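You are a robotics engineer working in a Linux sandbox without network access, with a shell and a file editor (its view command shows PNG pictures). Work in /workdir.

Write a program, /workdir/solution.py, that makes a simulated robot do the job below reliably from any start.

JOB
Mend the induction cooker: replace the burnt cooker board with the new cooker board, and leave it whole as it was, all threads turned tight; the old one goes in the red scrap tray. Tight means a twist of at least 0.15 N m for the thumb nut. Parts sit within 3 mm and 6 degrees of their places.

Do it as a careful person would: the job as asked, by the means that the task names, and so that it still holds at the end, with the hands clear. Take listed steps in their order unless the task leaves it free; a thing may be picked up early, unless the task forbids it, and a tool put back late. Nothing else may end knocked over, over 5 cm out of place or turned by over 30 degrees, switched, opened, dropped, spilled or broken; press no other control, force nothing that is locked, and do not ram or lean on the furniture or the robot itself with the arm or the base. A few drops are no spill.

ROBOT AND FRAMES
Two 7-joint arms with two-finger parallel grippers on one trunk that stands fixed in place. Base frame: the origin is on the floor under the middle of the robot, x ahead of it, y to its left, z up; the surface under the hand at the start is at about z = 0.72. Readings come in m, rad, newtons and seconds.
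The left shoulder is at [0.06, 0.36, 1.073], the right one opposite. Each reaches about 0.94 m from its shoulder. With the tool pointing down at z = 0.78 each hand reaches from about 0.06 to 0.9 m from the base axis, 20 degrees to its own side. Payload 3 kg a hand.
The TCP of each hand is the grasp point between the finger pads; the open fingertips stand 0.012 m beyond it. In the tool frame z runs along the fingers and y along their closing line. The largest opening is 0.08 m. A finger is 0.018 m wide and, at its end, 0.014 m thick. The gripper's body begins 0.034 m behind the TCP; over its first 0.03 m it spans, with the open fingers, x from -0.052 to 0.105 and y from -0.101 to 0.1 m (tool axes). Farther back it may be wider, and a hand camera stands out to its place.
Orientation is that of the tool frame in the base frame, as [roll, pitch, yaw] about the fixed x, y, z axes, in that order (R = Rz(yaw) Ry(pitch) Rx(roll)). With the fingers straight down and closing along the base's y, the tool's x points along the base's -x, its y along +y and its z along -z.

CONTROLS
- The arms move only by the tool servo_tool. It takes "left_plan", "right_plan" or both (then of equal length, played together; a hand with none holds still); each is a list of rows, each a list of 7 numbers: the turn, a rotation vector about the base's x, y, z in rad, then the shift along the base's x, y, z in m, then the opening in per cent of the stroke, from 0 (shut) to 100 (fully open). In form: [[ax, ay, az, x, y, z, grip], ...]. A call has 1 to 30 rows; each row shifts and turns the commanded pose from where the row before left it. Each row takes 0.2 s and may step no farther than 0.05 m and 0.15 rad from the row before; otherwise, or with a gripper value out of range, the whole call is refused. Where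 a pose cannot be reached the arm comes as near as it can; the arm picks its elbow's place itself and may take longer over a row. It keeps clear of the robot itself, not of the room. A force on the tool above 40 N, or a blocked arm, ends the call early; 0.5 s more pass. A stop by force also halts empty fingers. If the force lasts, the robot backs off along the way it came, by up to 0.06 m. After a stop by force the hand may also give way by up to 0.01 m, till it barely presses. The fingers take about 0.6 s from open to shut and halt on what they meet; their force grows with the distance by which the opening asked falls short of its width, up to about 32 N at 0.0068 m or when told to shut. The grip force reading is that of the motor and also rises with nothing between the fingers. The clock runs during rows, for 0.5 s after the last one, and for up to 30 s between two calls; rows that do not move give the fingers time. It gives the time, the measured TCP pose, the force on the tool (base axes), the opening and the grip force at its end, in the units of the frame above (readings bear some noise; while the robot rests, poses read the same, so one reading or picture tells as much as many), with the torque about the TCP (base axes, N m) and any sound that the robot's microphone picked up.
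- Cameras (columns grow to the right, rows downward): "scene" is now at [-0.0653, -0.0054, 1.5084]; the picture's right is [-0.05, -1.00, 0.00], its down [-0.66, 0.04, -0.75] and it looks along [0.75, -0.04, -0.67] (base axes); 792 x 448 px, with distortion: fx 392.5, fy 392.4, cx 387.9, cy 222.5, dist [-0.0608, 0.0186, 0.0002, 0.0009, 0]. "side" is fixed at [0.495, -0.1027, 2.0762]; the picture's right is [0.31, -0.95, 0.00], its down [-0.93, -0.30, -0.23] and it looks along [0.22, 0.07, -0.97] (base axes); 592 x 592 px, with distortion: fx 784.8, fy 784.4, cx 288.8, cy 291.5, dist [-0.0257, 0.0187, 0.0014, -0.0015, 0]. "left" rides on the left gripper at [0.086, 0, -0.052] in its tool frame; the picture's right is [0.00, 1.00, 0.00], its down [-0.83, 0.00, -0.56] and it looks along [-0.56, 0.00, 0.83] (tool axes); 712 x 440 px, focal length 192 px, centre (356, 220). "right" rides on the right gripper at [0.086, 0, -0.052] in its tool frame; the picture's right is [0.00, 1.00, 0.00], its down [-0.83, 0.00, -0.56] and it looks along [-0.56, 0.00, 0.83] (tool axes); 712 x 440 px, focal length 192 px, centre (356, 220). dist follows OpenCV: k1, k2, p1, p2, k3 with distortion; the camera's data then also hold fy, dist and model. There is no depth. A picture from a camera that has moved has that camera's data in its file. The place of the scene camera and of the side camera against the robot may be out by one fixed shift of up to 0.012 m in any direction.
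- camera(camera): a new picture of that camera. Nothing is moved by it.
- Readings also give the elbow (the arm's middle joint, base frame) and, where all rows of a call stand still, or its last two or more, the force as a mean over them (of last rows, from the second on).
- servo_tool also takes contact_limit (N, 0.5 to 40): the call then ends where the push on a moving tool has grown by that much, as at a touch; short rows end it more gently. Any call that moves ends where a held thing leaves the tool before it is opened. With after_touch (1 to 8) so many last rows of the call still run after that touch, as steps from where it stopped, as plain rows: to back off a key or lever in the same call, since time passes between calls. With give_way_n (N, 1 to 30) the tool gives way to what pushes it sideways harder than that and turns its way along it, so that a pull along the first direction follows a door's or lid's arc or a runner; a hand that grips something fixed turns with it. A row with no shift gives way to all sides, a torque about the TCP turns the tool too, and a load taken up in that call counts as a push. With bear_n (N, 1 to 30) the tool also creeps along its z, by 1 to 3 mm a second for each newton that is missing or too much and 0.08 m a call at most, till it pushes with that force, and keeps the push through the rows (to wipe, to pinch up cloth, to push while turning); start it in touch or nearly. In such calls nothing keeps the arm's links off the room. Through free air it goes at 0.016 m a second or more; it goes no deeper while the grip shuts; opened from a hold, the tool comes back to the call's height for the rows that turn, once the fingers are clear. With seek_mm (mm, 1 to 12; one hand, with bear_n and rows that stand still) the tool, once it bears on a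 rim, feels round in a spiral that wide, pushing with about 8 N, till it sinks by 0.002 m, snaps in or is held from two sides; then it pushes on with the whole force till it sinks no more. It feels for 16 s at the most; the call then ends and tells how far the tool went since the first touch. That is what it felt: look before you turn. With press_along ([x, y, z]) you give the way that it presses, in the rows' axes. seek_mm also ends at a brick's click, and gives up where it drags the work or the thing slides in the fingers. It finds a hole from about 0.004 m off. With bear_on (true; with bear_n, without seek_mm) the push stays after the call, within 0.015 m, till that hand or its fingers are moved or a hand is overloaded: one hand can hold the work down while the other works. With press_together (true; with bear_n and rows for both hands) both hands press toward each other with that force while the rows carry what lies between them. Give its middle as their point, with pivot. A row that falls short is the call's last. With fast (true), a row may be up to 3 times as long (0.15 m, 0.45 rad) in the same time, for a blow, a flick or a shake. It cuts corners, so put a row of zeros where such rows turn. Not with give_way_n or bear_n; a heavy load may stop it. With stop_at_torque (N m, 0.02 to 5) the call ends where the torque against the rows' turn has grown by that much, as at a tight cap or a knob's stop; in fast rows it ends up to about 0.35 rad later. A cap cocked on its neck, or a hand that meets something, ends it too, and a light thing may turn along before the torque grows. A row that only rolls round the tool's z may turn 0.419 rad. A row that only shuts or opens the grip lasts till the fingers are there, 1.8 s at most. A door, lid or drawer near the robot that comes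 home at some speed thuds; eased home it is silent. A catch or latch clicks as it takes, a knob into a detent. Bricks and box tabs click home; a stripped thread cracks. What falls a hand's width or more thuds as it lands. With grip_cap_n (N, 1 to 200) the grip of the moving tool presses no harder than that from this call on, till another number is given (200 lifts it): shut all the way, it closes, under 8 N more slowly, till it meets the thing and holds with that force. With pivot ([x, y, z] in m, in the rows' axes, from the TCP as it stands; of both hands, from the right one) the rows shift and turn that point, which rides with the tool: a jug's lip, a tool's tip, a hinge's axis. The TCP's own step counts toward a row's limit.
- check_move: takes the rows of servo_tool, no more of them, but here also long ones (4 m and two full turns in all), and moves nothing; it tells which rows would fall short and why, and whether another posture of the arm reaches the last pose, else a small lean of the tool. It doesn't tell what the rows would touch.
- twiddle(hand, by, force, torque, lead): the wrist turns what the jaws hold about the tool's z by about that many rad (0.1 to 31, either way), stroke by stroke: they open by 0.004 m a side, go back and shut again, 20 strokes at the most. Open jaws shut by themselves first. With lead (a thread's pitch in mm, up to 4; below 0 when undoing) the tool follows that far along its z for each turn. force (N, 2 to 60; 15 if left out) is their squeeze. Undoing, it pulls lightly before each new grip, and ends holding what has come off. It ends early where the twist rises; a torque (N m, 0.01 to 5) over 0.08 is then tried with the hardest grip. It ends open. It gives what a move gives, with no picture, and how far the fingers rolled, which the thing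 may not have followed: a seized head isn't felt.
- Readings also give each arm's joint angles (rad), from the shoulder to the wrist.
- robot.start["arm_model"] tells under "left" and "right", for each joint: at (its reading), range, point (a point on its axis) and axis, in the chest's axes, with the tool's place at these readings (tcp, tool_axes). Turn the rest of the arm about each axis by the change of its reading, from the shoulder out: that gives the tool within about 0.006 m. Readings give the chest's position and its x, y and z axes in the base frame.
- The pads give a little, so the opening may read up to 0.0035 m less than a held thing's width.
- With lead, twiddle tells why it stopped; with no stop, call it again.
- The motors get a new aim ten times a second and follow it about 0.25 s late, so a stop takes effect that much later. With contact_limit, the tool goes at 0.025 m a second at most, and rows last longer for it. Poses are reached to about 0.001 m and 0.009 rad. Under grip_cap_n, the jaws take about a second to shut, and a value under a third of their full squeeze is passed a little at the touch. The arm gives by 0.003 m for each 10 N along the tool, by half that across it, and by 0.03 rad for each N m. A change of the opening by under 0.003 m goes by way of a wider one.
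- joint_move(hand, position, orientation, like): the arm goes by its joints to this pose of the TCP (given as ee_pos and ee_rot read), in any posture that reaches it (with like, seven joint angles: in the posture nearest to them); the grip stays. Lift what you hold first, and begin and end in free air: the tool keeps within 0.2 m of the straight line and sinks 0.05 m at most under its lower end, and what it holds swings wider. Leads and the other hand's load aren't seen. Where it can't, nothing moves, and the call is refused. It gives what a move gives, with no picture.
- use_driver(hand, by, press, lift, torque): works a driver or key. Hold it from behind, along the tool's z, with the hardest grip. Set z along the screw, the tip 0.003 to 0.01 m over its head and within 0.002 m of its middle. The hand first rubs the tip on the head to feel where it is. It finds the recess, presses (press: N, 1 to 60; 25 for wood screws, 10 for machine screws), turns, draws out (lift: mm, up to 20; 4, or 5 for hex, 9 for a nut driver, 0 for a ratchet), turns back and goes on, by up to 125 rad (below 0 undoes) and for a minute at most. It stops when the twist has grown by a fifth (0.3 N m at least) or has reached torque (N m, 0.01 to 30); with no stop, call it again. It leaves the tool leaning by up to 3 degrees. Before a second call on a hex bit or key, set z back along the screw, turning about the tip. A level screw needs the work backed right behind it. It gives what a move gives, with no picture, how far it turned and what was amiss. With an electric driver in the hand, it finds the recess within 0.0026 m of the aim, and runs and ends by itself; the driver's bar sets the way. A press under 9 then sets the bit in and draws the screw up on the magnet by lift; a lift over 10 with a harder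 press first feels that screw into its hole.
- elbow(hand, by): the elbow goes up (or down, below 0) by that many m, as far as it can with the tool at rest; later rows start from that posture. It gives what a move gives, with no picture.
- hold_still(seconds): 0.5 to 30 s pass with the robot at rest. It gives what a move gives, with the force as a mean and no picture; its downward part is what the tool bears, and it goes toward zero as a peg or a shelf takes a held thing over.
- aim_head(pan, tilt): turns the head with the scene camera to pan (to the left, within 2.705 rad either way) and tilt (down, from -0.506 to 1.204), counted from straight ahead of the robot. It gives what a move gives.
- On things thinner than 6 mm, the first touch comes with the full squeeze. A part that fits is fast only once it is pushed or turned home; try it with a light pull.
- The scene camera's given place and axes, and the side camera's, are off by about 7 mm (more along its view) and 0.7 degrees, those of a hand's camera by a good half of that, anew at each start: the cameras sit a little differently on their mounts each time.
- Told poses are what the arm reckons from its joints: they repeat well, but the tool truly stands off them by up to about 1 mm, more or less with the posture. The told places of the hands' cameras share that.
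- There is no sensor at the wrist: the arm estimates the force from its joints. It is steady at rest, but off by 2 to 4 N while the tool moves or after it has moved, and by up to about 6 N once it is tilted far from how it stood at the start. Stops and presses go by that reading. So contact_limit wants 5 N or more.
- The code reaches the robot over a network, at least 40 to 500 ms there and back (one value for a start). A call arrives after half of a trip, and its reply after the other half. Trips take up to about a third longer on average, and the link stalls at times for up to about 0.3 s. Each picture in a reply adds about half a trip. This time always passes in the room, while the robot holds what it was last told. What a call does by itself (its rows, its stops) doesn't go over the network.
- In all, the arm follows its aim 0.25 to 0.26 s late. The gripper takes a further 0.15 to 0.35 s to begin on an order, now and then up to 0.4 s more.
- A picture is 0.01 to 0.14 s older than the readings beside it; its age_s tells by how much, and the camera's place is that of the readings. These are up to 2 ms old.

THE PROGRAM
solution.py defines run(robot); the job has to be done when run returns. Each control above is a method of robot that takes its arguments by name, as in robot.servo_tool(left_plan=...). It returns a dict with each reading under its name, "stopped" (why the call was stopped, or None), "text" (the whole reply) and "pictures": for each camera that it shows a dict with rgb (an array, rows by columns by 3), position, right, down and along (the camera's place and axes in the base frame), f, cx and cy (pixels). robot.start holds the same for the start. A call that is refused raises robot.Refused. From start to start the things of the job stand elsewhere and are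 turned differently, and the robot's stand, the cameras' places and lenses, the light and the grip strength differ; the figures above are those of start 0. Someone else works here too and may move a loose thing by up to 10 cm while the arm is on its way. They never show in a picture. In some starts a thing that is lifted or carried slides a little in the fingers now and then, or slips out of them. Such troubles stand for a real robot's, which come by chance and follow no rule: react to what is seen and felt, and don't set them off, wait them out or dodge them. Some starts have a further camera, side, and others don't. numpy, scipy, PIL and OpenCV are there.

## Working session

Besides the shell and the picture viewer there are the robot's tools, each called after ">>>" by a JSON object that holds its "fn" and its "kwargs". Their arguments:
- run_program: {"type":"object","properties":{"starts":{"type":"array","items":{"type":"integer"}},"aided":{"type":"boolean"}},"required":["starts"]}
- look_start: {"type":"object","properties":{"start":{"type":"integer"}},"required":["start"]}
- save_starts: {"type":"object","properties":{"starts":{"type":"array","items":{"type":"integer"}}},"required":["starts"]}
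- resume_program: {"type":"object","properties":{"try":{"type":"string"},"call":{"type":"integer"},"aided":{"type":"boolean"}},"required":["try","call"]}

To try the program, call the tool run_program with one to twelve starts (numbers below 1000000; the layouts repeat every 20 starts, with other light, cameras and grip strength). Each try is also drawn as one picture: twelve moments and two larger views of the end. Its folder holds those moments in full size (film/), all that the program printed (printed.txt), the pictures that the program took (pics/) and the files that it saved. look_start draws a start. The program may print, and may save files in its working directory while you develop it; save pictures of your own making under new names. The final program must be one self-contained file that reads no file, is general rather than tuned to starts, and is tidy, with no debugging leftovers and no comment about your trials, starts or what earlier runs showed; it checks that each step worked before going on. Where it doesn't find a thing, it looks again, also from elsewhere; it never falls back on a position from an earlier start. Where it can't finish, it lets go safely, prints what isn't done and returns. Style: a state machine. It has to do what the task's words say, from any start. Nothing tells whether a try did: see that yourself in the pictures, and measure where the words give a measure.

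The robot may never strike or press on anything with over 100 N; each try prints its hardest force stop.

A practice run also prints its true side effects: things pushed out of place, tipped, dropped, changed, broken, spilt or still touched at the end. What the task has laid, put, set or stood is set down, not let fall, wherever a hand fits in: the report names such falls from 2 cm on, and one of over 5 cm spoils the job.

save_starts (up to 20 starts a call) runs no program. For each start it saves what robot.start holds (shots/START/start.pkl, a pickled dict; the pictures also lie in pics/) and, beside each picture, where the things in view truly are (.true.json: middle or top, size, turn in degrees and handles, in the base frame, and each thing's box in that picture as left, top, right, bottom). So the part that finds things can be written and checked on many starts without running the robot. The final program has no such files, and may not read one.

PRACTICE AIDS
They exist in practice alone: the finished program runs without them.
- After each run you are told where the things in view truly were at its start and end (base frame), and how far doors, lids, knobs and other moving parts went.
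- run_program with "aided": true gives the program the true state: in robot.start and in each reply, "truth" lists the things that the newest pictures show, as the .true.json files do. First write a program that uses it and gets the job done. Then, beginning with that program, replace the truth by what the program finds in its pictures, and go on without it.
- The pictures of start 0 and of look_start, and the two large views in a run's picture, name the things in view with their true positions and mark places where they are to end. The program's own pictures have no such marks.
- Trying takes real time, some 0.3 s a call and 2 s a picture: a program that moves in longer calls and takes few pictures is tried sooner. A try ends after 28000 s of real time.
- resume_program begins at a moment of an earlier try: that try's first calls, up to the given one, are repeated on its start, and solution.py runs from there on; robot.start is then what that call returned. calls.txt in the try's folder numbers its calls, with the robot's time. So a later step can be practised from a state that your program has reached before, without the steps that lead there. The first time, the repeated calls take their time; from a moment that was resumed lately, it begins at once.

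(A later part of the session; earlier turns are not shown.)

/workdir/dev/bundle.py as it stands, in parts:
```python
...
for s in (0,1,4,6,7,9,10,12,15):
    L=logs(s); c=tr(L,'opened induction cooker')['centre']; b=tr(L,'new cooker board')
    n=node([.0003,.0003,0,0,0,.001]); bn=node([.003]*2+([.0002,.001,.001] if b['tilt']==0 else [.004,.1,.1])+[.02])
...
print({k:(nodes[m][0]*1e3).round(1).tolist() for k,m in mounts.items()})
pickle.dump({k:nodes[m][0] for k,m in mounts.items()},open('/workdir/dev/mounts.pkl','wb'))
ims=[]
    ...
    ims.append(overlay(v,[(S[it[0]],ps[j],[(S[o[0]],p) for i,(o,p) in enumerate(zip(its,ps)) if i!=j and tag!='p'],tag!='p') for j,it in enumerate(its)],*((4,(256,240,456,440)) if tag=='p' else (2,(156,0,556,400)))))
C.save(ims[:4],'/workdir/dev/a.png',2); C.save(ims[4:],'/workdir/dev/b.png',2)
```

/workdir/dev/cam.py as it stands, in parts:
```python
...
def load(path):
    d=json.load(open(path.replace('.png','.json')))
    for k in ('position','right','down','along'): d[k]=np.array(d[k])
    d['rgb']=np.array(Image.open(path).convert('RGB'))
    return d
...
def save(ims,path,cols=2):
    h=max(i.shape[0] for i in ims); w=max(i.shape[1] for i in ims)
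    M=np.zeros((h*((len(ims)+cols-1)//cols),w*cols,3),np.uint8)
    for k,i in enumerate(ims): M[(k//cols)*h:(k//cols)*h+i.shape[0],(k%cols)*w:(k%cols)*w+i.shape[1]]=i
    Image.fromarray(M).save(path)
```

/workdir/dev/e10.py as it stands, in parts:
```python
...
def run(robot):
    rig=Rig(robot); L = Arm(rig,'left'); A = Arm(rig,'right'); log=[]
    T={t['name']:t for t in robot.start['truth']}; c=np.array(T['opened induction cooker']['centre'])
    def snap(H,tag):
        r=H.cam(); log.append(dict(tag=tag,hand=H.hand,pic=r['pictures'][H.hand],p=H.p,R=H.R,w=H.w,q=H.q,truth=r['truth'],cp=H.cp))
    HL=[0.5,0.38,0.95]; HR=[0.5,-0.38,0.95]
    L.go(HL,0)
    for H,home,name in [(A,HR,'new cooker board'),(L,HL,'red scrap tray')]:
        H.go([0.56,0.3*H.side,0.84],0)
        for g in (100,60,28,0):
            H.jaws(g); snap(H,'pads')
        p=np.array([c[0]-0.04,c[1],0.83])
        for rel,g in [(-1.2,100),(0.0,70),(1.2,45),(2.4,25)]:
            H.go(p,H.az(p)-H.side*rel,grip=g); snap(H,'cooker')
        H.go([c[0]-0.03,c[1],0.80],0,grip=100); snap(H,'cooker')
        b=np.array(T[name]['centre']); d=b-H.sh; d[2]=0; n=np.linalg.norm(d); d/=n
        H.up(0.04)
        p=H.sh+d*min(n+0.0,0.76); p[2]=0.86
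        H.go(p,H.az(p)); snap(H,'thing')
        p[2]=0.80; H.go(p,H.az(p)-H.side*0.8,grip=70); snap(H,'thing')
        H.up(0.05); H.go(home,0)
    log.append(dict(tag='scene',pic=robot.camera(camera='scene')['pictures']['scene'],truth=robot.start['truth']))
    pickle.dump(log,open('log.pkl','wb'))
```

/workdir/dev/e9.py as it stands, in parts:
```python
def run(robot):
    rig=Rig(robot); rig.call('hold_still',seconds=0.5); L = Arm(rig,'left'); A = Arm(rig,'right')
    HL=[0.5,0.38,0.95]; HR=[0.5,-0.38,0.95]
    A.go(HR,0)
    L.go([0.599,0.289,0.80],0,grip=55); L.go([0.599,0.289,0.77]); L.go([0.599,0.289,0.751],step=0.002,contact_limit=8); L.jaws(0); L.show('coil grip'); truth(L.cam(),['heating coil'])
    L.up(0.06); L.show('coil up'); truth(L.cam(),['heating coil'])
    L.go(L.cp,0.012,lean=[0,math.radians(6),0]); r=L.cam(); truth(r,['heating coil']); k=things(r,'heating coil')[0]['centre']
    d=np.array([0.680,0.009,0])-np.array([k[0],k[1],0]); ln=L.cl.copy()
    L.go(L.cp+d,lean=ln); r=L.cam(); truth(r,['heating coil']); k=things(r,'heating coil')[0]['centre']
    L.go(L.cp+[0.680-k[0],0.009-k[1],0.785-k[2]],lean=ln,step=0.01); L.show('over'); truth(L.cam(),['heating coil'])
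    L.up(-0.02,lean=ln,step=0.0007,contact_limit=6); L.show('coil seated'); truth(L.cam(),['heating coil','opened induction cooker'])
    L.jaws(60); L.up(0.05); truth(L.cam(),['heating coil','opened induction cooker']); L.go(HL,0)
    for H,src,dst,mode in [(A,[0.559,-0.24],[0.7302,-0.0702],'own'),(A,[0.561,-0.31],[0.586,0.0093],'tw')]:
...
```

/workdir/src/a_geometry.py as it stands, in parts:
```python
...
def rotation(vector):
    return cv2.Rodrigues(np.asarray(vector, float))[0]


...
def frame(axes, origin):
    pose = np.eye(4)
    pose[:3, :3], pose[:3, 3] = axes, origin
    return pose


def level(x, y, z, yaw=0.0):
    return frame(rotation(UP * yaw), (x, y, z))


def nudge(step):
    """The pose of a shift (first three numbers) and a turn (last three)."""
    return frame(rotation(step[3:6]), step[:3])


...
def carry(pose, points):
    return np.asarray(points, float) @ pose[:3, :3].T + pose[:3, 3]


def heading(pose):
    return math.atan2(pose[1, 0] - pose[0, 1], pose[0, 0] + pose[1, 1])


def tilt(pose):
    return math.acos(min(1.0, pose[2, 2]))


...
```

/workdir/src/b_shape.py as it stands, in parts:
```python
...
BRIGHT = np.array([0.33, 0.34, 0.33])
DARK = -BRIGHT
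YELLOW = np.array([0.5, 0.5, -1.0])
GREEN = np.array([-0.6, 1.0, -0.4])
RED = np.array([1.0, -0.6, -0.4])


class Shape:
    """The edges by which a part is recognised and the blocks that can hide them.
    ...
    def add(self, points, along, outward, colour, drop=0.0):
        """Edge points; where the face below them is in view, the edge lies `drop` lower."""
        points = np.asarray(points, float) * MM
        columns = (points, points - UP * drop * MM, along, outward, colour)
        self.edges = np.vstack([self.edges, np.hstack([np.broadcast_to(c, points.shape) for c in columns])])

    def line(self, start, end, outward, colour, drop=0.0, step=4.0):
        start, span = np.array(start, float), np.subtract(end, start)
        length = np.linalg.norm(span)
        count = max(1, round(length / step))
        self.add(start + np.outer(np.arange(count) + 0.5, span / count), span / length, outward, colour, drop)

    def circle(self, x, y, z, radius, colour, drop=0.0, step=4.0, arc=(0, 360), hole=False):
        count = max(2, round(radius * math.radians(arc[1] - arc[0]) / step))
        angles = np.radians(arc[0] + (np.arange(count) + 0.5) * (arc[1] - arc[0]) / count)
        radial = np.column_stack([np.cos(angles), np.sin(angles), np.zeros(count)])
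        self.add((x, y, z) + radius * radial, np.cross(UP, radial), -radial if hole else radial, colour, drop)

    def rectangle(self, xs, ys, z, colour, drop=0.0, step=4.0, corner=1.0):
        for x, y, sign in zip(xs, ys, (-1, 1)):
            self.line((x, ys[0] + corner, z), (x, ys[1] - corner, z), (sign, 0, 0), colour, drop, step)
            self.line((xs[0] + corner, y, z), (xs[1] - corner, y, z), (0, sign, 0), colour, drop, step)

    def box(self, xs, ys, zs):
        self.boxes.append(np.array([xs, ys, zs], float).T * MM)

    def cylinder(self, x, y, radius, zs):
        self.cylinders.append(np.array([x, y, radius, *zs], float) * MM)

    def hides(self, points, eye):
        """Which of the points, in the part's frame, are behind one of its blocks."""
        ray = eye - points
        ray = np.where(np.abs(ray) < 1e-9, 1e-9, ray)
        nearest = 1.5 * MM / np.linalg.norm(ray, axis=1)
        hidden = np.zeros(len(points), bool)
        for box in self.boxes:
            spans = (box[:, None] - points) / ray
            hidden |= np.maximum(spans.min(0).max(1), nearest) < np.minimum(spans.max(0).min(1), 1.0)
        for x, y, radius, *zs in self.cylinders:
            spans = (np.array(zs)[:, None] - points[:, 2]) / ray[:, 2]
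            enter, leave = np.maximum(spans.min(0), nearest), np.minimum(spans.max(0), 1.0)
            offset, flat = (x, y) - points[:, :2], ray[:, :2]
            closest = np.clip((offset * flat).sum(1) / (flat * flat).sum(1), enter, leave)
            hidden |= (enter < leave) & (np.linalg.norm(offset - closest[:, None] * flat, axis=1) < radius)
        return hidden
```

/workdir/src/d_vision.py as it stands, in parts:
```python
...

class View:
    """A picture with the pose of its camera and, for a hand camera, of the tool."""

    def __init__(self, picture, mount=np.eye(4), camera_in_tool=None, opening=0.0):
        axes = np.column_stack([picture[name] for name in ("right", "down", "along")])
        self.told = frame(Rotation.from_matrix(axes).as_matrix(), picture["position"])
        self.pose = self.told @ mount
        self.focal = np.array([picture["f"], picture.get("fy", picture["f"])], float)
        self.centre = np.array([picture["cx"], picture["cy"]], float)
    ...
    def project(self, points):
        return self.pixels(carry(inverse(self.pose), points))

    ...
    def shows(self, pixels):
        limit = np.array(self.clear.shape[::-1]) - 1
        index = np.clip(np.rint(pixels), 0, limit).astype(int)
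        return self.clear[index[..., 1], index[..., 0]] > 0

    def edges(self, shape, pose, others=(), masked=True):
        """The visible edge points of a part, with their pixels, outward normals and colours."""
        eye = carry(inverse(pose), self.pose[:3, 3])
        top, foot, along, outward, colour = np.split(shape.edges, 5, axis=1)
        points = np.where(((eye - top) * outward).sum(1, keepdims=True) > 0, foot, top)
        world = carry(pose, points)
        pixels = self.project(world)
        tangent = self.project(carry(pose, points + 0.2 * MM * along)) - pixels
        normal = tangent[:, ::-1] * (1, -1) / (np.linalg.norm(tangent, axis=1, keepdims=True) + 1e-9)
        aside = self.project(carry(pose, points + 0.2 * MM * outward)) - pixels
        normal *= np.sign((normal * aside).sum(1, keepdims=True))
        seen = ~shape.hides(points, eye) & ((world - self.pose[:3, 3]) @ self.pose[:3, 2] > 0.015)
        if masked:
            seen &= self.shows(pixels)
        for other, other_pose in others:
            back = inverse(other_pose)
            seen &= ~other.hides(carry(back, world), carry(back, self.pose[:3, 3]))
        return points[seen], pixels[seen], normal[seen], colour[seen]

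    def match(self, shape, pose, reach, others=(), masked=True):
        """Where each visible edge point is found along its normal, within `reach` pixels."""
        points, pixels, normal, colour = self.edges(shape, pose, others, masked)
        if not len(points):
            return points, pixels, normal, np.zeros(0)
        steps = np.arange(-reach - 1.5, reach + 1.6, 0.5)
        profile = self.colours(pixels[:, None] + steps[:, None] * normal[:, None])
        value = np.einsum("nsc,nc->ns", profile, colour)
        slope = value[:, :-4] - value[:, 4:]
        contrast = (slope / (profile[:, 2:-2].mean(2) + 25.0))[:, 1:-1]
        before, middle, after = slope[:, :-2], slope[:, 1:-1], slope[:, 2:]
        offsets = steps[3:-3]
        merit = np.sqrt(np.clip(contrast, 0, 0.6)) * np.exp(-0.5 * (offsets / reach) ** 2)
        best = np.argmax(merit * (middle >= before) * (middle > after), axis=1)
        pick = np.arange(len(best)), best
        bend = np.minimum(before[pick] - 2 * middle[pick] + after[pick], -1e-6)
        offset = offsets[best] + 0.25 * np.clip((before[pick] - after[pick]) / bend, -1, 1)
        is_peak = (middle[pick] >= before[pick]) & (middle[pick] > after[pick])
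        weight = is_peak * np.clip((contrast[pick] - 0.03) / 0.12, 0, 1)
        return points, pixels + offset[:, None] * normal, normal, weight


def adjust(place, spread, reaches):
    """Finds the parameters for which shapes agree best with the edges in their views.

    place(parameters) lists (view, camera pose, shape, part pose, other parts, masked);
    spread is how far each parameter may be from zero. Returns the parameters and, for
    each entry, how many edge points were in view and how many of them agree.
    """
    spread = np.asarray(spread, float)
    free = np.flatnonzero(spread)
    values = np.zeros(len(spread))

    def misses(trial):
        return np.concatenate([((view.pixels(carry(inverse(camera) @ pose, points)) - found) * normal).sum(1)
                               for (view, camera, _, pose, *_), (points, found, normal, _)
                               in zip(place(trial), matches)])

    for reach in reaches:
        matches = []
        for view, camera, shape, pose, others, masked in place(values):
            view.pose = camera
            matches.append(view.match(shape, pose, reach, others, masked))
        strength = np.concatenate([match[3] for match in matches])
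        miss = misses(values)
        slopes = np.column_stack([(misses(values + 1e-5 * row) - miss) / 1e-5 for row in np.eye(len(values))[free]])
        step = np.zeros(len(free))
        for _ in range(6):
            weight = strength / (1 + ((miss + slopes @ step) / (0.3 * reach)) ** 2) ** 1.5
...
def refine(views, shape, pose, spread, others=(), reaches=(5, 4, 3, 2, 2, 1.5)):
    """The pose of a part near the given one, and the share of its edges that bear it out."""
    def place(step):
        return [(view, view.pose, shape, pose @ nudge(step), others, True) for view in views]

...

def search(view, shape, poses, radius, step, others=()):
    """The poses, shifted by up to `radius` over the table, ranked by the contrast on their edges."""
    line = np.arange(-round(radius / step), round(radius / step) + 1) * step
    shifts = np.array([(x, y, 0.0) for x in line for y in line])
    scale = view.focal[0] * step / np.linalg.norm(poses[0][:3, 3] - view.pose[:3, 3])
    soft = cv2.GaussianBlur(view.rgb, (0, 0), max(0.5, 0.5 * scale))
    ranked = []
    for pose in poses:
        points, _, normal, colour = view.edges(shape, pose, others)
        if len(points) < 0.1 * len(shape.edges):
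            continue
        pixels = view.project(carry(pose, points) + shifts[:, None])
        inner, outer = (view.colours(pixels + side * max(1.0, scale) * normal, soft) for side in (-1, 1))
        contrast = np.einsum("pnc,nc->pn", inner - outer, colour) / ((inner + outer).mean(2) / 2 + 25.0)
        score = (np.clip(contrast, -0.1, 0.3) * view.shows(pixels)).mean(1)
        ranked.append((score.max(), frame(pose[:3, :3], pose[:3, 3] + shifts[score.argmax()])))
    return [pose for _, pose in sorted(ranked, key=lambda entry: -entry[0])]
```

```bash
cd /workdir; python - <<'E'
import re
s=open('src/b_shape.py').read()
s=s.replace("RED = np.array([1.0, -0.6, -0.4])\n","RED = np.array([1.0, -0.6, -0.4])\nCOPPER = np.array([1.0, 0.0, -1.0])\nBROWN = np.array([-0.5, 0.9, -1.0])\n")
s=s.replace('''    def hides(self''','''    def include(self, other, offset):
        """Takes in another shape that stands `offset` metres from this one's origin."""
        self.edges = np.vstack([self.edges, other.edges + np.r_[offset, offset, np.zeros(9)]])
        self.boxes += [box + offset for box in other.boxes]
        self.cylinders += [cylinder + np.r_[offset[:2], 0, offset[2], offset[2]] for cylinder in other.cylinders]

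    def hides(self''')
open('src/b_shape.py','w').write(s)
E
cat > src/c_parts.py <<'E'

# All parts have x away from the robot and z up when they are in their places.
STUDS = np.array([(63.2, -79, 0), (-82.1, 0, 0), (63.2, 79, 0)]) * MM
STUD_TOP = 51 * MM
NUT_SEATS = STUDS + UP * 44 * MM
COIL_SEAT = np.array([12, 0, 38]) * MM
BOARD_SEAT = np.array([70, 0, 10]) * MM
COOKER_HALF = np.array([135, 120]) * MM
FRONT_WALL = np.array([-133.5, 0, 0]) * MM


def cooker_shape():
    shape = Shape()
    shape.rectangle((-135.3, 135.3), (-120.3, 120.3), 30, BRIGHT, step=8, corner=20)
    shape.rectangle((-132.2, 132.2), (-117.1, 117.1), 30, DARK, step=8, corner=17)
    for sign in (-1, 1):
        shape.box(sorted((sign * 132.6, sign * 134.6)), (-110, 110), (0, 29.5))
        shape.box((-125, 125), sorted((sign * 117.6, sign * 119.6)), (0, 29.5))
    shape.circle(-45.1, 60.1, 25.6, 40, DARK, drop=18.6, step=5)  # fan
    shape.circle(-45.1, 60.1, 25.1, 11.1, BRIGHT)
    shape.cylinder(-45.1, 60.1, 39, (7, 24.5))
    for y in -36.1 - 7.01 * np.arange(10):  # vent slots
        for sign in (-1, 1):
            shape.line((-45.1 + 25 * sign, y - 1, 7.1), (-45.1 + 25 * sign, y + 1, 7.1), (sign, 0, 0), DARK)
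            shape.line((-66, y + 1.45 * sign, 7.1), (-24, y + 1.45 * sign, 7.1), (0, sign, 0), DARK, step=20)
    shape.rectangle((-126, -104.4), (-94.9, 94.9), 15.5, YELLOW, step=7)  # control strip
    shape.rectangle((-122.9, -109.5), (-18, 18), 21.3, DARK, drop=5.8)
    shape.box((-122.4, -110), (-17.5, 17.5), (15, 20.8))
    for x, y, _ in STUDS / MM:
        shape.cylinder(x, y, 7, (0, 38))
    return shape


def coil_shape():
    shape = Shape()
    shape.circle(0, 0, 7.2, 72.8, COPPER, step=8)
    shape.circle(0, 0, 4, 76.9, DARK, drop=2.7, step=8)
    for angle in np.radians(range(30, 360, 60)):  # spokes
        along, across = rotation(UP * angle).T[:2]
        for sign in (-1, 1):
            start = sign * 1.7 * across + 8.7 * UP
            shape.line(start + 24 * along, start + 68 * along, sign * across, -COPPER, drop=1.5, step=6)
    for x, y, _ in (STUDS - COIL_SEAT) / MM:  # lugs
        angle = math.atan2(y, x)
        along, across = rotation(UP * angle).T[:2]
        shape.circle(x, y, 6.2, 11, DARK, drop=5.3, step=2, arc=math.degrees(angle) + np.array([-120, 120]))
        shape.cylinder(x, y, 10.4, (1.5, 5.7))
        for sign in (-1, 1):
            start = sign * 8.6 * across + 6.2 * UP
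            shape.line(start + 78 * along, start + 86 * along, sign * across, DARK, drop=5.3, step=3)
    for radius, top in ((76, 3.5), (72, 6.7), (13, 21)):
        shape.cylinder(0, 0, radius, (1.8, top))
    return shape


def nut_shape():
    shape = Shape()
    shape.circle(0, 0, 15, 11.2, YELLOW, drop=9.7, step=2.5)
    shape.circle(0, 0, 15, 3.1, DARK, step=1)
    shape.cylinder(0, 0, 10.5, (5.8, 14.5))
    return shape


def board_shape(colour):
    shape = Shape()
    shape.rectangle((-50.3, 50.3), (-65.4, 65.4), 1.7, colour, corner=2)
    for x, y in ((22, -56.2), (-41.1, 56.2)):
        shape.circle(x, y, 1.7, 2.7, colour, step=2, hole=True)
    for x in 4.78 * np.arange(-4, 5):  # fins of the heat sink
        for sign in (-1, 1):
            shape.line((x + 1.1 * sign, -24, 24.2), (x + 1.1 * sign, 24, 24.2), (sign, 0, 0), BRIGHT, step=24)
            shape.line((x - 0.5, 25.4 * sign, 24.2), (x + 0.5, 25.4 * sign, 24.2), (0, sign, 0), BRIGHT)
    shape.box((-20, 20), (-26, 26), (0, 23.7))
    for xs, ys, top, tint in (((-31.2, -5.3), (-58.6, -45.9), 17.7, COPPER), ((10.6, 38.7), (43.1, 56.9), 22.5, DARK)):
        shape.rectangle(xs, ys, top, tint, drop=top - 1.7, step=3)  # block capacitors
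        shape.box(np.add(xs, (0.5, -0.5)), np.add(ys, (0.5, -0.5)), (0, top - 0.5))
    for x, y, radius, top in ((41, -35, 3, 28), (41, 35, 3, 28), (-12, 51, 11, 9), (-40, -37, 4, 12), (-40, -48, 4, 12)):
        shape.cylinder(x, y, radius, (0, top))
    return shape


def tray_shape():
    shape = Shape()
    shape.rectangle((-80, 80), (-100, 100), 22, RED, corner=15)
    for sign in (-1, 1):
        shape.box(sorted((sign * 77, sign * 79)), (-90, 90), (0, 21))
        shape.box((-70, 70), sorted((sign * 97, sign * 99)), (0, 21))
    return shape


def whole_shape():
    """The cooker with its coil and nuts in place."""
    shape = cooker_shape()
    shape.include(coil_shape(), COIL_SEAT)
    for seat in NUT_SEATS:
        shape.include(nut_shape(), seat)
    return shape


def hand_blocks(opening):
    """Corners of the convex blocks that cover the gripper, in the tool frame."""
    blocks = [[(x, y, z) for x in (-50, 25) for y in (-100, 100) for z in (-60, -37)]]
    for sign in (-1, 1):
        inner = opening / 2 / MM
        blocks.append([(x, sign * (inner + y), z) for x in (-8.5, 8.5) for y in (0.5, 14) for z in (-6, 10)])
        blocks.append([(x, sign * (inner + y), z) for x in (-9, 10)
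                       for y, z in ((9, -5), (14, -5), (16, -38), (31, -38), (31, -27))])
    return [np.array(block) * MM for block in blocks]

E
cat > dev/core.py <<'E'
import pickle, json, sys, glob, os
sys.path.insert(0,'/workdir/dev')
for f in sorted(glob.glob('/workdir/src/*.py')): exec(open(f).read())
from PIL import Image
import cam as C
np.set_printoptions(linewidth=200,suppress=True)
K=frame(Rotation.from_matrix(np.array([[0,1,0],[-0.8269,0,-0.5624],[-0.5624,0,0.8269]]).T).as_matrix(),(0.0865,0,-0.0517))
def overlay(view,items,k=2,crop=None,reach=2):
    im=cv2.resize(np.uint8(np.clip(view.rgb*1.2,0,255)),None,fx=k,fy=k,interpolation=cv2.INTER_CUBIC)
    cs,_=cv2.findContours(cv2.resize(view.clear,None,fx=k,fy=k,interpolation=cv2.INTER_NEAREST),cv2.RETR_LIST,cv2.CHAIN_APPROX_NONE); cv2.drawContours(im,cs,-1,(255,255,0),1)
    for i,(shape,pose) in enumerate(items):
        pts,found,normal,w=view.match(shape,pose,reach,items[:i]+items[i+1:])
        px=view.project(carry(pose,pts)); e=((px-found)*normal).sum(1)
        for p,ee,ww in zip(px,e,w):
            col=(0,255,0) if abs(ee)<0.7 and ww>.3 else (255,0,255) if ww>.3 else (255,0,0)
            cv2.circle(im,tuple(np.int32(((p+.5)*k-.5)*16)),16,col,-1,cv2.LINE_AA,4)
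    if crop: im=im[int(crop[1]*k):int(crop[3]*k),int(crop[0]*k):int(crop[2]*k)]
    return im
def logs(s,run='011'): return pickle.load(open(f'/workdir/runs/{run}_start{s}/log.pkl','rb'))
def tr(L,name):
    for e in L[::-1]:
        for t in e['truth']:
            if t['name']==name: return t
def ps(P): return '(%.1f %.1f %.1f | yaw %.2f tilt %.2f)'%(*(P[:3,3]*1e3),math.degrees(heading(P)),math.degrees(tilt(P)))
E
python - <<'E'
s=open('/workdir/src/d_vision.py').read()
s=s.replace(", others=(), masked=True):",", others=()):").replace("others, masked)","others)").replace("""        if masked:
            seen &= self.shows(pixels)
""","""        seen &= self.shows(pixels)
""").replace("pose, others, masked in","pose, others in").replace("others, True)","others)").replace("other parts, masked)","other parts)").replace("pose, *_), (points","pose, _), (points")
s=s.replace('''    def edges(self''','''    def from_above(self, z):
        """The colours at the points of GRID on a level plane, and which of them are in view."""
        points = np.dstack([GRID, np.full(GRID.shape[:2], z)])
        pixels = self.project(points)
        return self.colours(pixels), self.shows(pixels) & ((points - self.pose[:3, 3]) @ self.pose[:3, 2] > 0.02)

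    def patches(self, has_colour, z, area):
        """Middles of the patches of a colour, those nearest to the given area first."""
        colours, shown = self.from_above(z)
        mask = np.uint8(has_colour(*np.moveaxis(colours + 4.0, 2, 0)) & shown)
        mask = cv2.morphologyEx(mask, cv2.MORPH_CLOSE, np.ones((3, 3), np.uint8))
        _, _, stats, middles = cv2.connectedComponentsWithStats(mask)
        misfits = np.abs(np.log(stats[1:, cv2.CC_STAT_AREA] * CELL ** 2 / area))
        return [GRID[0, 0] + CELL * middles[1 + i, ::-1] for i in np.argsort(misfits) if misfits[i] < 1.8]

    def edges(self''')
s=s.replace('''class View:''','''CELL = 2 * MM
GRID = np.dstack(np.meshgrid(np.arange(0.4, 1.06, CELL), np.arange(-0.75, 0.75, CELL), indexing="ij"))


class View:''')
open('/workdir/src/d_vision.py','w').write(s)
E
cat > dev/t.py <<'E'
exec(open('dev/core.py').read())
import time
tests=dict(coil=(lambda r,g,b:(r>1.5*g)&(g>1.15*b),.766,.014),board=(lambda r,g,b:(g>1.25*r)&(g>1.25*b),.735,.009),tray=(lambda r,g,b:(r>1.65*g)&(b>0.87*g),.735,.03))
ims=[]
for s in range(20):
    d=pickle.load(open(f'shots/{s}/start.pkl','rb')); T={}
    for f in glob.glob(f'shots/{s}/pics/*.true.json'):
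        for t in json.load(open(f))['things']: T[t['name']]=t
    out=''
    for cam,part,name in (('right','coil','heating coil'),('scene','coil','heating coil'),('right','board','new cooker board'),('left','tray','red scrap tray')):
        v=View(d['pictures'][cam],np.eye(4),K if cam!='scene' else None,.08)
        p=v.patches(*tests[part]); out+=' %s %s'%(part,[((q-T[name]['centre'][:2])*1e3).round().astype(int).tolist() for q in p] if name in T else '?')
    print(s,out)
E
python dev/t.py
```

```text
0  coil [[9, -34], [-308, -436]] coil [[5, -8]] board [[-21, -8]] tray [[1, -2]]
1  coil [[-2, -3], [-336, -457]] coil [[0, 3], [-333, -698]] board [[-6, -4]] tray [[-3, -14]]
2  coil [[-5, -26]] coil [[-8, 9], [-327, -707]] board [[-11, 31], [9, -46]] tray ?
3  coil [[15, -23]] coil [[7, -5], [-322, -713]] board [[-7, 7]] tray [[-8, -3]]
4  coil [[-350, -449], [-18, -40]] coil [[3, 4]] board [[-16, 7]] tray [[-2, -3]]
5  coil [[-5, 0], [-330, -476]] coil [[8, -1], [-335, -689]] board [[-16, 1]] tray ?
6  coil [[-32, 10]] coil [[-20, 17], [-325, -700]] board [[-9, -3]] tray [[0, 4]]
7  coil [[-1, -11], [-350, -479]] coil [[21, 17], [-337, -631]] board [[-12, 1]] tray [[-7, -1]]
8  coil [[-3, -2], [-322, -386]] coil [[3, 13], [-326, -696]] board [[-10, -9]] tray [[-2, 0]]
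9  coil [[-4, -37], [-306, -457]] coil [[37, -21], [-333, -697]] board [[-14, -8]] tray [[-7, -4]]
10  coil [[-5, -3], [38, 279]] coil [[-11, -6], [-321, -699]] board [[-17, 1]] tray [[-6, -6]]
11  coil [[5, 5], [-346, -471]] coil [[16, 2], [-326, -695]] board [[-15, -4]] tray [[-7, -8]]
12  coil [[-18, -34]] coil [[-12, -10]] board [[-16, -8]] tray [[-10, 1]]
13  coil [[16, -28], [-340, -512]] coil [[-9, -7]] board [[-6, 7]] tray ?
14  coil [[-2, -5], [-347, -447]] coil [[0, -16]] board [[-20, -27], [13, 33]] tray [[6, -8]]
15  coil [[-2, -19], [-309, -413]] coil [[25, 12], [-329, -693]] board [[-19, -3]] tray [[-9, 0]]
16  coil [[-2, -4], [-325, -405]] coil [[4, 18], [-329, -670]] board [[10, 33], [-11, -37]] tray [[2, 1]]
17  coil [[1, -2], [-347, -480]] coil [[2, -4], [-329, -706]] board [[-11, -3]] tray [[-10, 4]]
18  coil [[6, -3]] coil [[33, -6]] board [[-9, 6]] tray [[-1, -3]]
19  coil [[-2, 6], [31, 363]] coil [[18, -1], [-335, -693]] board [[-17, 4]] tray [[-4, -5]]
```

```bash
cd /workdir; cat > src/e_part.py <<'E'

# ------------------------------------------------------------------- parts

TABLE = 0.72
ON_TABLE = np.array([10 * MM, 10 * MM, 0.5 * MM, 0.002, 0.002, 0.1])
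ANY_WAY = np.array([10 * MM, 10 * MM, 10 * MM, 0.1, 0.1, 0.1])
SURE, LIKELY = 0.66, 0.5  # shares of a part's visible edges that have to be found


class Part:
    """A thing of the job: how it looks, how it is held and where it was last seen."""

    def __init__(self, name, shape, radius, has_colour, area, spread=ANY_WAY, grip=(0, 0, 0), turns=(0,)):
        self.name, self.shape, self.radius = name, shape, radius
        self.has_colour, self.area, self.spread = has_colour, area, spread
        self.grip_height, self.width, self.opening = grip
        self.turns = turns
        self.pose = self.in_hand = None

    def hold(self, turn):
        """The pose of the gripping tool in the part's frame."""
        return pose_of((0, 0, self.grip_height, turn, 0, 0))

    def guesses(self, view, others):
        """Groups of poses to try: the last one, those near it, then those at patches of its colour."""
        if self.pose is not None:
            yield [self.pose]
            near = [level(0, 0, 0) @ self.pose @ level(0, 0, 0, yaw) for yaw in (-0.1, -0.05, 0, 0.05, 0.1)]
            yield search(view, self.shape, near, 12 * MM, 2 * MM, others)[:2]
        for z in TABLE + np.array([5, 35]) * MM:
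            for x, y in view.patches(self.has_colour, z + 10 * MM, self.area)[:4]:
                around = [level(x, y, z, yaw) for yaw in np.radians(range(-180, 180, 8))]
                for rough in search(view, self.shape, around, 48 * MM, 6 * MM, others)[:2]:
                    near = [rough @ level(0, 0, dz * MM, yaw) for dz in (-5, 5) for yaw in (-0.06, 0, 0.06)]
                    yield search(view, self.shape, near, 8 * MM, 2 * MM, others)[:2]

    def find(self, view, others=()):
        """Takes the part's pose from a picture; tells whether it was recognised."""
        best, best_share = None, LIKELY
        for group in self.guesses(view, others):
            for guess in group:
                pose, share = refine([view], self.shape, guess, self.spread, others)
                if share > best_share:
                    best, best_share = pose, share
            if best_share > SURE:
                break
        if best is not None:
            self.pose = best
        return best is not None

E
cat > dev/t.py <<'E'
exec(open('dev/core.py').read())
import time
isgreen=lambda r,g,b:(g>1.25*r)&(g>1.25*b); isred=lambda r,g,b:(r>1.65*g)&(b>0.87*g)
mounts=pickle.load(open('dev/mounts.pkl','rb')); W=whole_shape(); ims=[]
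for s in (0,1,4,6,7,9,10,12,15):
  L=logs(s); c=tr(L,'opened induction cooker')['centre']; P=level(c[0],c[1],.72)
  for h in ('right','left'):
    V=[View(e['pic'],np.eye(4),K,e['w']) for e in L[:-1] if e['hand']==h and e['tag']=='cooker'][:4]
    t=time.time(); P0=P@level(.004,-.003,0,.02)
    x,cnt=adjust(lambda x:[(v,v.told@nudge(x[:6]),W,P0@nudge(x[6:]),()) for v in V],[.005]*3+[.01]*3+[.01,.01,0,0,0,.05],(12,10,8,6,4,3,2,2,1.5))
    M=nudge(x[:6]); print(s,h[0],(x[:6]*1e3).round(1),ps(P0@nudge(x[6:])),(cnt[:,1]/cnt[:,0]).round(2),'%.2fs'%(time.time()-t)); mounts[s,h]=x[:6]
    name='new cooker board' if h=='right' else 'red scrap tray'; b=tr(L,name); out='     '
    for e in L[:-1]:
        if e['hand']==h and e['tag']=='thing':
            v=View(e['pic'],M,K,e['w']); t=time.time()
            p=Part('b',board_shape(GREEN),.08,isgreen,.009) if h=='right' else Part('t',tray_shape(),.1,isred,.03,ON_TABLE+[0,0,.005,0,0,0])
            ok=p.find(v); 
            if ok: out+=ps(p.pose)+' %.2f %.1fs '%(refine([v],p.shape,p.pose,p.spread)[1],time.time()-t)
            else: out+=' NOT FOUND '
    print(out,b['centre'],(b['yaw']+90+180)%360-180,b['tilt'])
    if ok and s in(1,6,7): ims.append(overlay(v,[(p.shape,p.pose)],2,(156,40,556,340)))
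pickle.dump(mounts,open('dev/mounts2.pkl','wb')); C.save(ims,'dev/a.png',2)
E
python dev/t.py
```

```text
0 r [-0.5  2.5 -2.9 -3.9 -4.8 -2. ] (744.4 9.4 720.0 | yaw -0.29 tilt 0.00) [0.85 0.84 0.79 0.82] 0.17s
     (810.5 -274.8 729.4 | yaw -56.10 tilt 0.16) 0.91 0.3s (810.1 -274.5 730.4 | yaw -56.13 tilt 0.06) 0.93 0.4s  [0.811, -0.274, 0.744] -56.0 0
0 l [ 1.5 -1.5 -1.2  1.2 -2.6  1.3] (744.8 10.1 720.0 | yaw -0.03 tilt 0.00) [0.86 0.86 0.85 0.78] 0.18s
     (835.3 287.5 719.4 | yaw -2.70 tilt 0.03) 0.83 0.2s (835.3 287.9 719.6 | yaw 177.45 tilt 0.06) 1.00 0.2s  [0.836, 0.288, 0.731] -2.0 0
1 r [ 0.3  0.9 -2.3  4.  -1.1 -1.4] (745.6 10.9 720.0 | yaw 0.31 tilt 0.00) [0.9  0.88 0.84 0.83] 0.17s
     (673.3 -245.4 726.6 | yaw -74.88 tilt 5.11) 0.95 0.3s (673.3 -245.2 727.1 | yaw -74.94 tilt 5.29) 0.96 0.4s  [0.671, -0.246, 0.741] -75.0 5
1 l [ 3.1 -1.3 -1.5 -3.7 -2.  -2.7] (745.0 9.1 720.0 | yaw -0.27 tilt 0.00) [0.84 0.88 0.85 0.83] 0.16s
     (813.7 325.8 719.5 | yaw -149.60 tilt 0.06) 1.00 0.3s (813.9 326.1 719.2 | yaw -149.61 tilt 0.09) 1.00 0.3s  [0.814, 0.326, 0.731] 31.0 0
4 r [-2.  -0.1  7.9 -3.4 -0.5 -2.6] (744.1 11.9 720.0 | yaw 0.08 tilt 0.00) [0.88 0.86 0.82 0.78] 0.17s
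     (815.5 -293.8 729.6 | yaw 123.54 tilt 0.12) 0.96 0.4s (815.4 -293.6 730.5 | yaw 123.53 tilt 0.25) 0.86 0.4s  [0.816, -0.296, 0.744] 123.0 0
4 l [ 2.9 -1.4 -9.8 -2.5  2.9  0.5] (745.4 10.3 720.0 | yaw 0.03 tilt 0.00) [0.87 0.89 0.88 0.85] 0.17s
     (802.8 277.4 719.5 | yaw -10.95 tilt 0.05) 1.00 0.2s (803.2 277.6 719.5 | yaw -11.00 tilt 0.03) 1.00 0.2s  [0.803, 0.277, 0.731] -11.0 0
6 r [ 1.1 -3.   3.5 -7.2  2.3  1.1] (745.3 11.2 720.0 | yaw 0.07 tilt 0.00) [0.89 0.88 0.84 0.81] 0.19s
     (706.3 -251.9 726.8 | yaw -4.08 tilt 6.47) 0.91 0.8s (706.8 -252.0 731.4 | yaw -3.97 tilt 1.57) 0.61 0.9s  [0.704, -0.253, 0.741] -4.0 6
6 l [-1.2  1.2  0.6  0.8 -4.6 -1.2] (745.8 10.7 720.0 | yaw 0.08 tilt 0.00) [0.85 0.87 0.86 0.8 ] 0.19s
     (810.8 334.5 719.5 | yaw -170.76 tilt 0.02) 1.00 0.3s (810.9 334.7 719.4 | yaw 9.26 tilt 0.00) 1.00 0.3s  [0.811, 0.334, 0.731] 9.0 0
7 r [ 5.6  1.8  2.5  3.7  2.5 -0.1] (745.6 -91.0 720.0 | yaw -0.20 tilt 0.00) [0.85 0.85 0.81 0.76] 0.20s
     (799.5 -407.9 729.1 | yaw 142.08 tilt 7.17) 0.84 0.4s (799.4 -407.8 729.8 | yaw -37.88 tilt 7.32) 0.70 0.4s  [0.798, -0.409, 0.743] 142.0 7
7 l [ 0.8  1.9 -0.3 -0.6  0.8 -1.1] (744.5 -89.7 720.0 | yaw 0.36 tilt 0.00) [0.85 0.86 0.86 0.81] 0.18s
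     (763.8 210.1 719.3 | yaw 35.57 tilt 0.03) 1.00 0.2s (763.7 210.4 719.3 | yaw 35.57 tilt 0.07) 1.00 0.2s  [0.764, 0.21, 0.731] 35.0 0
9 r [ 3.4  1.6 -3.5  1.   5.9  1.3] (745.4 9.6 720.0 | yaw -0.25 tilt 0.00) [0.84 0.86 0.84 0.78] 0.17s
     (798.9 -339.7 729.8 | yaw 18.97 tilt 0.21) 0.91 0.3s (798.5 -338.8 730.5 | yaw 18.99 tilt 0.08) 0.93 0.3s  [0.798, -0.339, 0.744] 19.0 0
9 l [ 3.1  0.4 -4.9 -6.1  4.8 -4.5] (745.3 9.9 720.0 | yaw 0.36 tilt 0.00) [0.84 0.77 0.87 0.77] 0.17s
     (794.0 283.4 719.6 | yaw 157.03 tilt 0.07) 1.00 0.2s (794.1 282.2 719.3 | yaw 157.01 tilt 0.05) 1.00 0.2s  [0.794, 0.282, 0.731] -23.0 0
10 r [-1.8 -0.4  3.2 -6.1  1.4  0.3] (744.8 9.1 720.0 | yaw 0.37 tilt 0.00) [0.86 0.83 0.83 0.76] 0.17s
     (802.2 -298.3 729.8 | yaw -179.43 tilt 0.14) 0.87 0.3s (802.4 -297.8 730.0 | yaw -179.55 tilt 0.12) 0.90 0.3s  [0.803, -0.297, 0.744] -180.0 0
10 l [ 1.3  0.  -3.7 -1.1  2.  -0.7] (744.7 10.0 720.0 | yaw -0.05 tilt 0.00) [0.8  0.86 0.86 0.75] 0.17s
     (807.4 285.0 718.9 | yaw -147.18 tilt 0.05) 1.00 0.2s (807.3 284.8 719.2 | yaw -147.13 tilt 0.10) 1.00 0.2s  [0.808, 0.285, 0.731] 33.0 0
12 r [ 1.5  1.3  0.5 -1.2  0.4  0.5] (745.1 9.4 720.0 | yaw -0.73 tilt 0.00) [0.8  0.89 0.85 0.82] 0.17s
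     (843.2 -236.8 729.9 | yaw -93.18 tilt 0.13) 0.93 0.3s (842.9 -235.7 730.4 | yaw -93.11 tilt 0.13) 0.92 0.3s  [0.843, -0.235, 0.744] -92.0 0
12 l [ 1.8  3.8 -4.  -6.1 -4.3 -4.2] (745.6 9.9 720.0 | yaw -0.09 tilt 0.00) [0.87 0.89 0.85 0.8 ] 0.16s
     (815.9 292.4 719.2 | yaw 163.50 tilt 0.06) 1.00 0.2s (816.2 292.1 719.3 | yaw 163.44 tilt 0.03) 1.00 0.2s  [0.816, 0.292, 0.731] -16.0 0
15 r [ 3.2  2.6  5.7 -2.5  3.2  1.3] (745.0 8.7 720.0 | yaw -0.30 tilt 0.00) [0.88 0.87 0.83 0.79] 0.17s
     (840.4 -232.8 730.1 | yaw 165.28 tilt 0.40) 0.93 0.3s (839.6 -230.7 730.0 | yaw 165.28 tilt 0.21) 0.89 0.3s  [0.839, -0.23, 0.744] 166.0 0
15 l [-0.8  2.2 -6.6 -2.4 -0.1  3.4] (744.4 8.7 720.0 | yaw 0.02 tilt 0.00) [0.88 0.9  0.87 0.78] 0.18s
     (846.4 286.1 719.3 | yaw -10.17 tilt 0.03) 0.70 0.2s (846.8 285.4 721.0 | yaw -10.20 tilt 0.01) 0.81 0.2s  [0.849, 0.287, 0.731] -10.0 0
```

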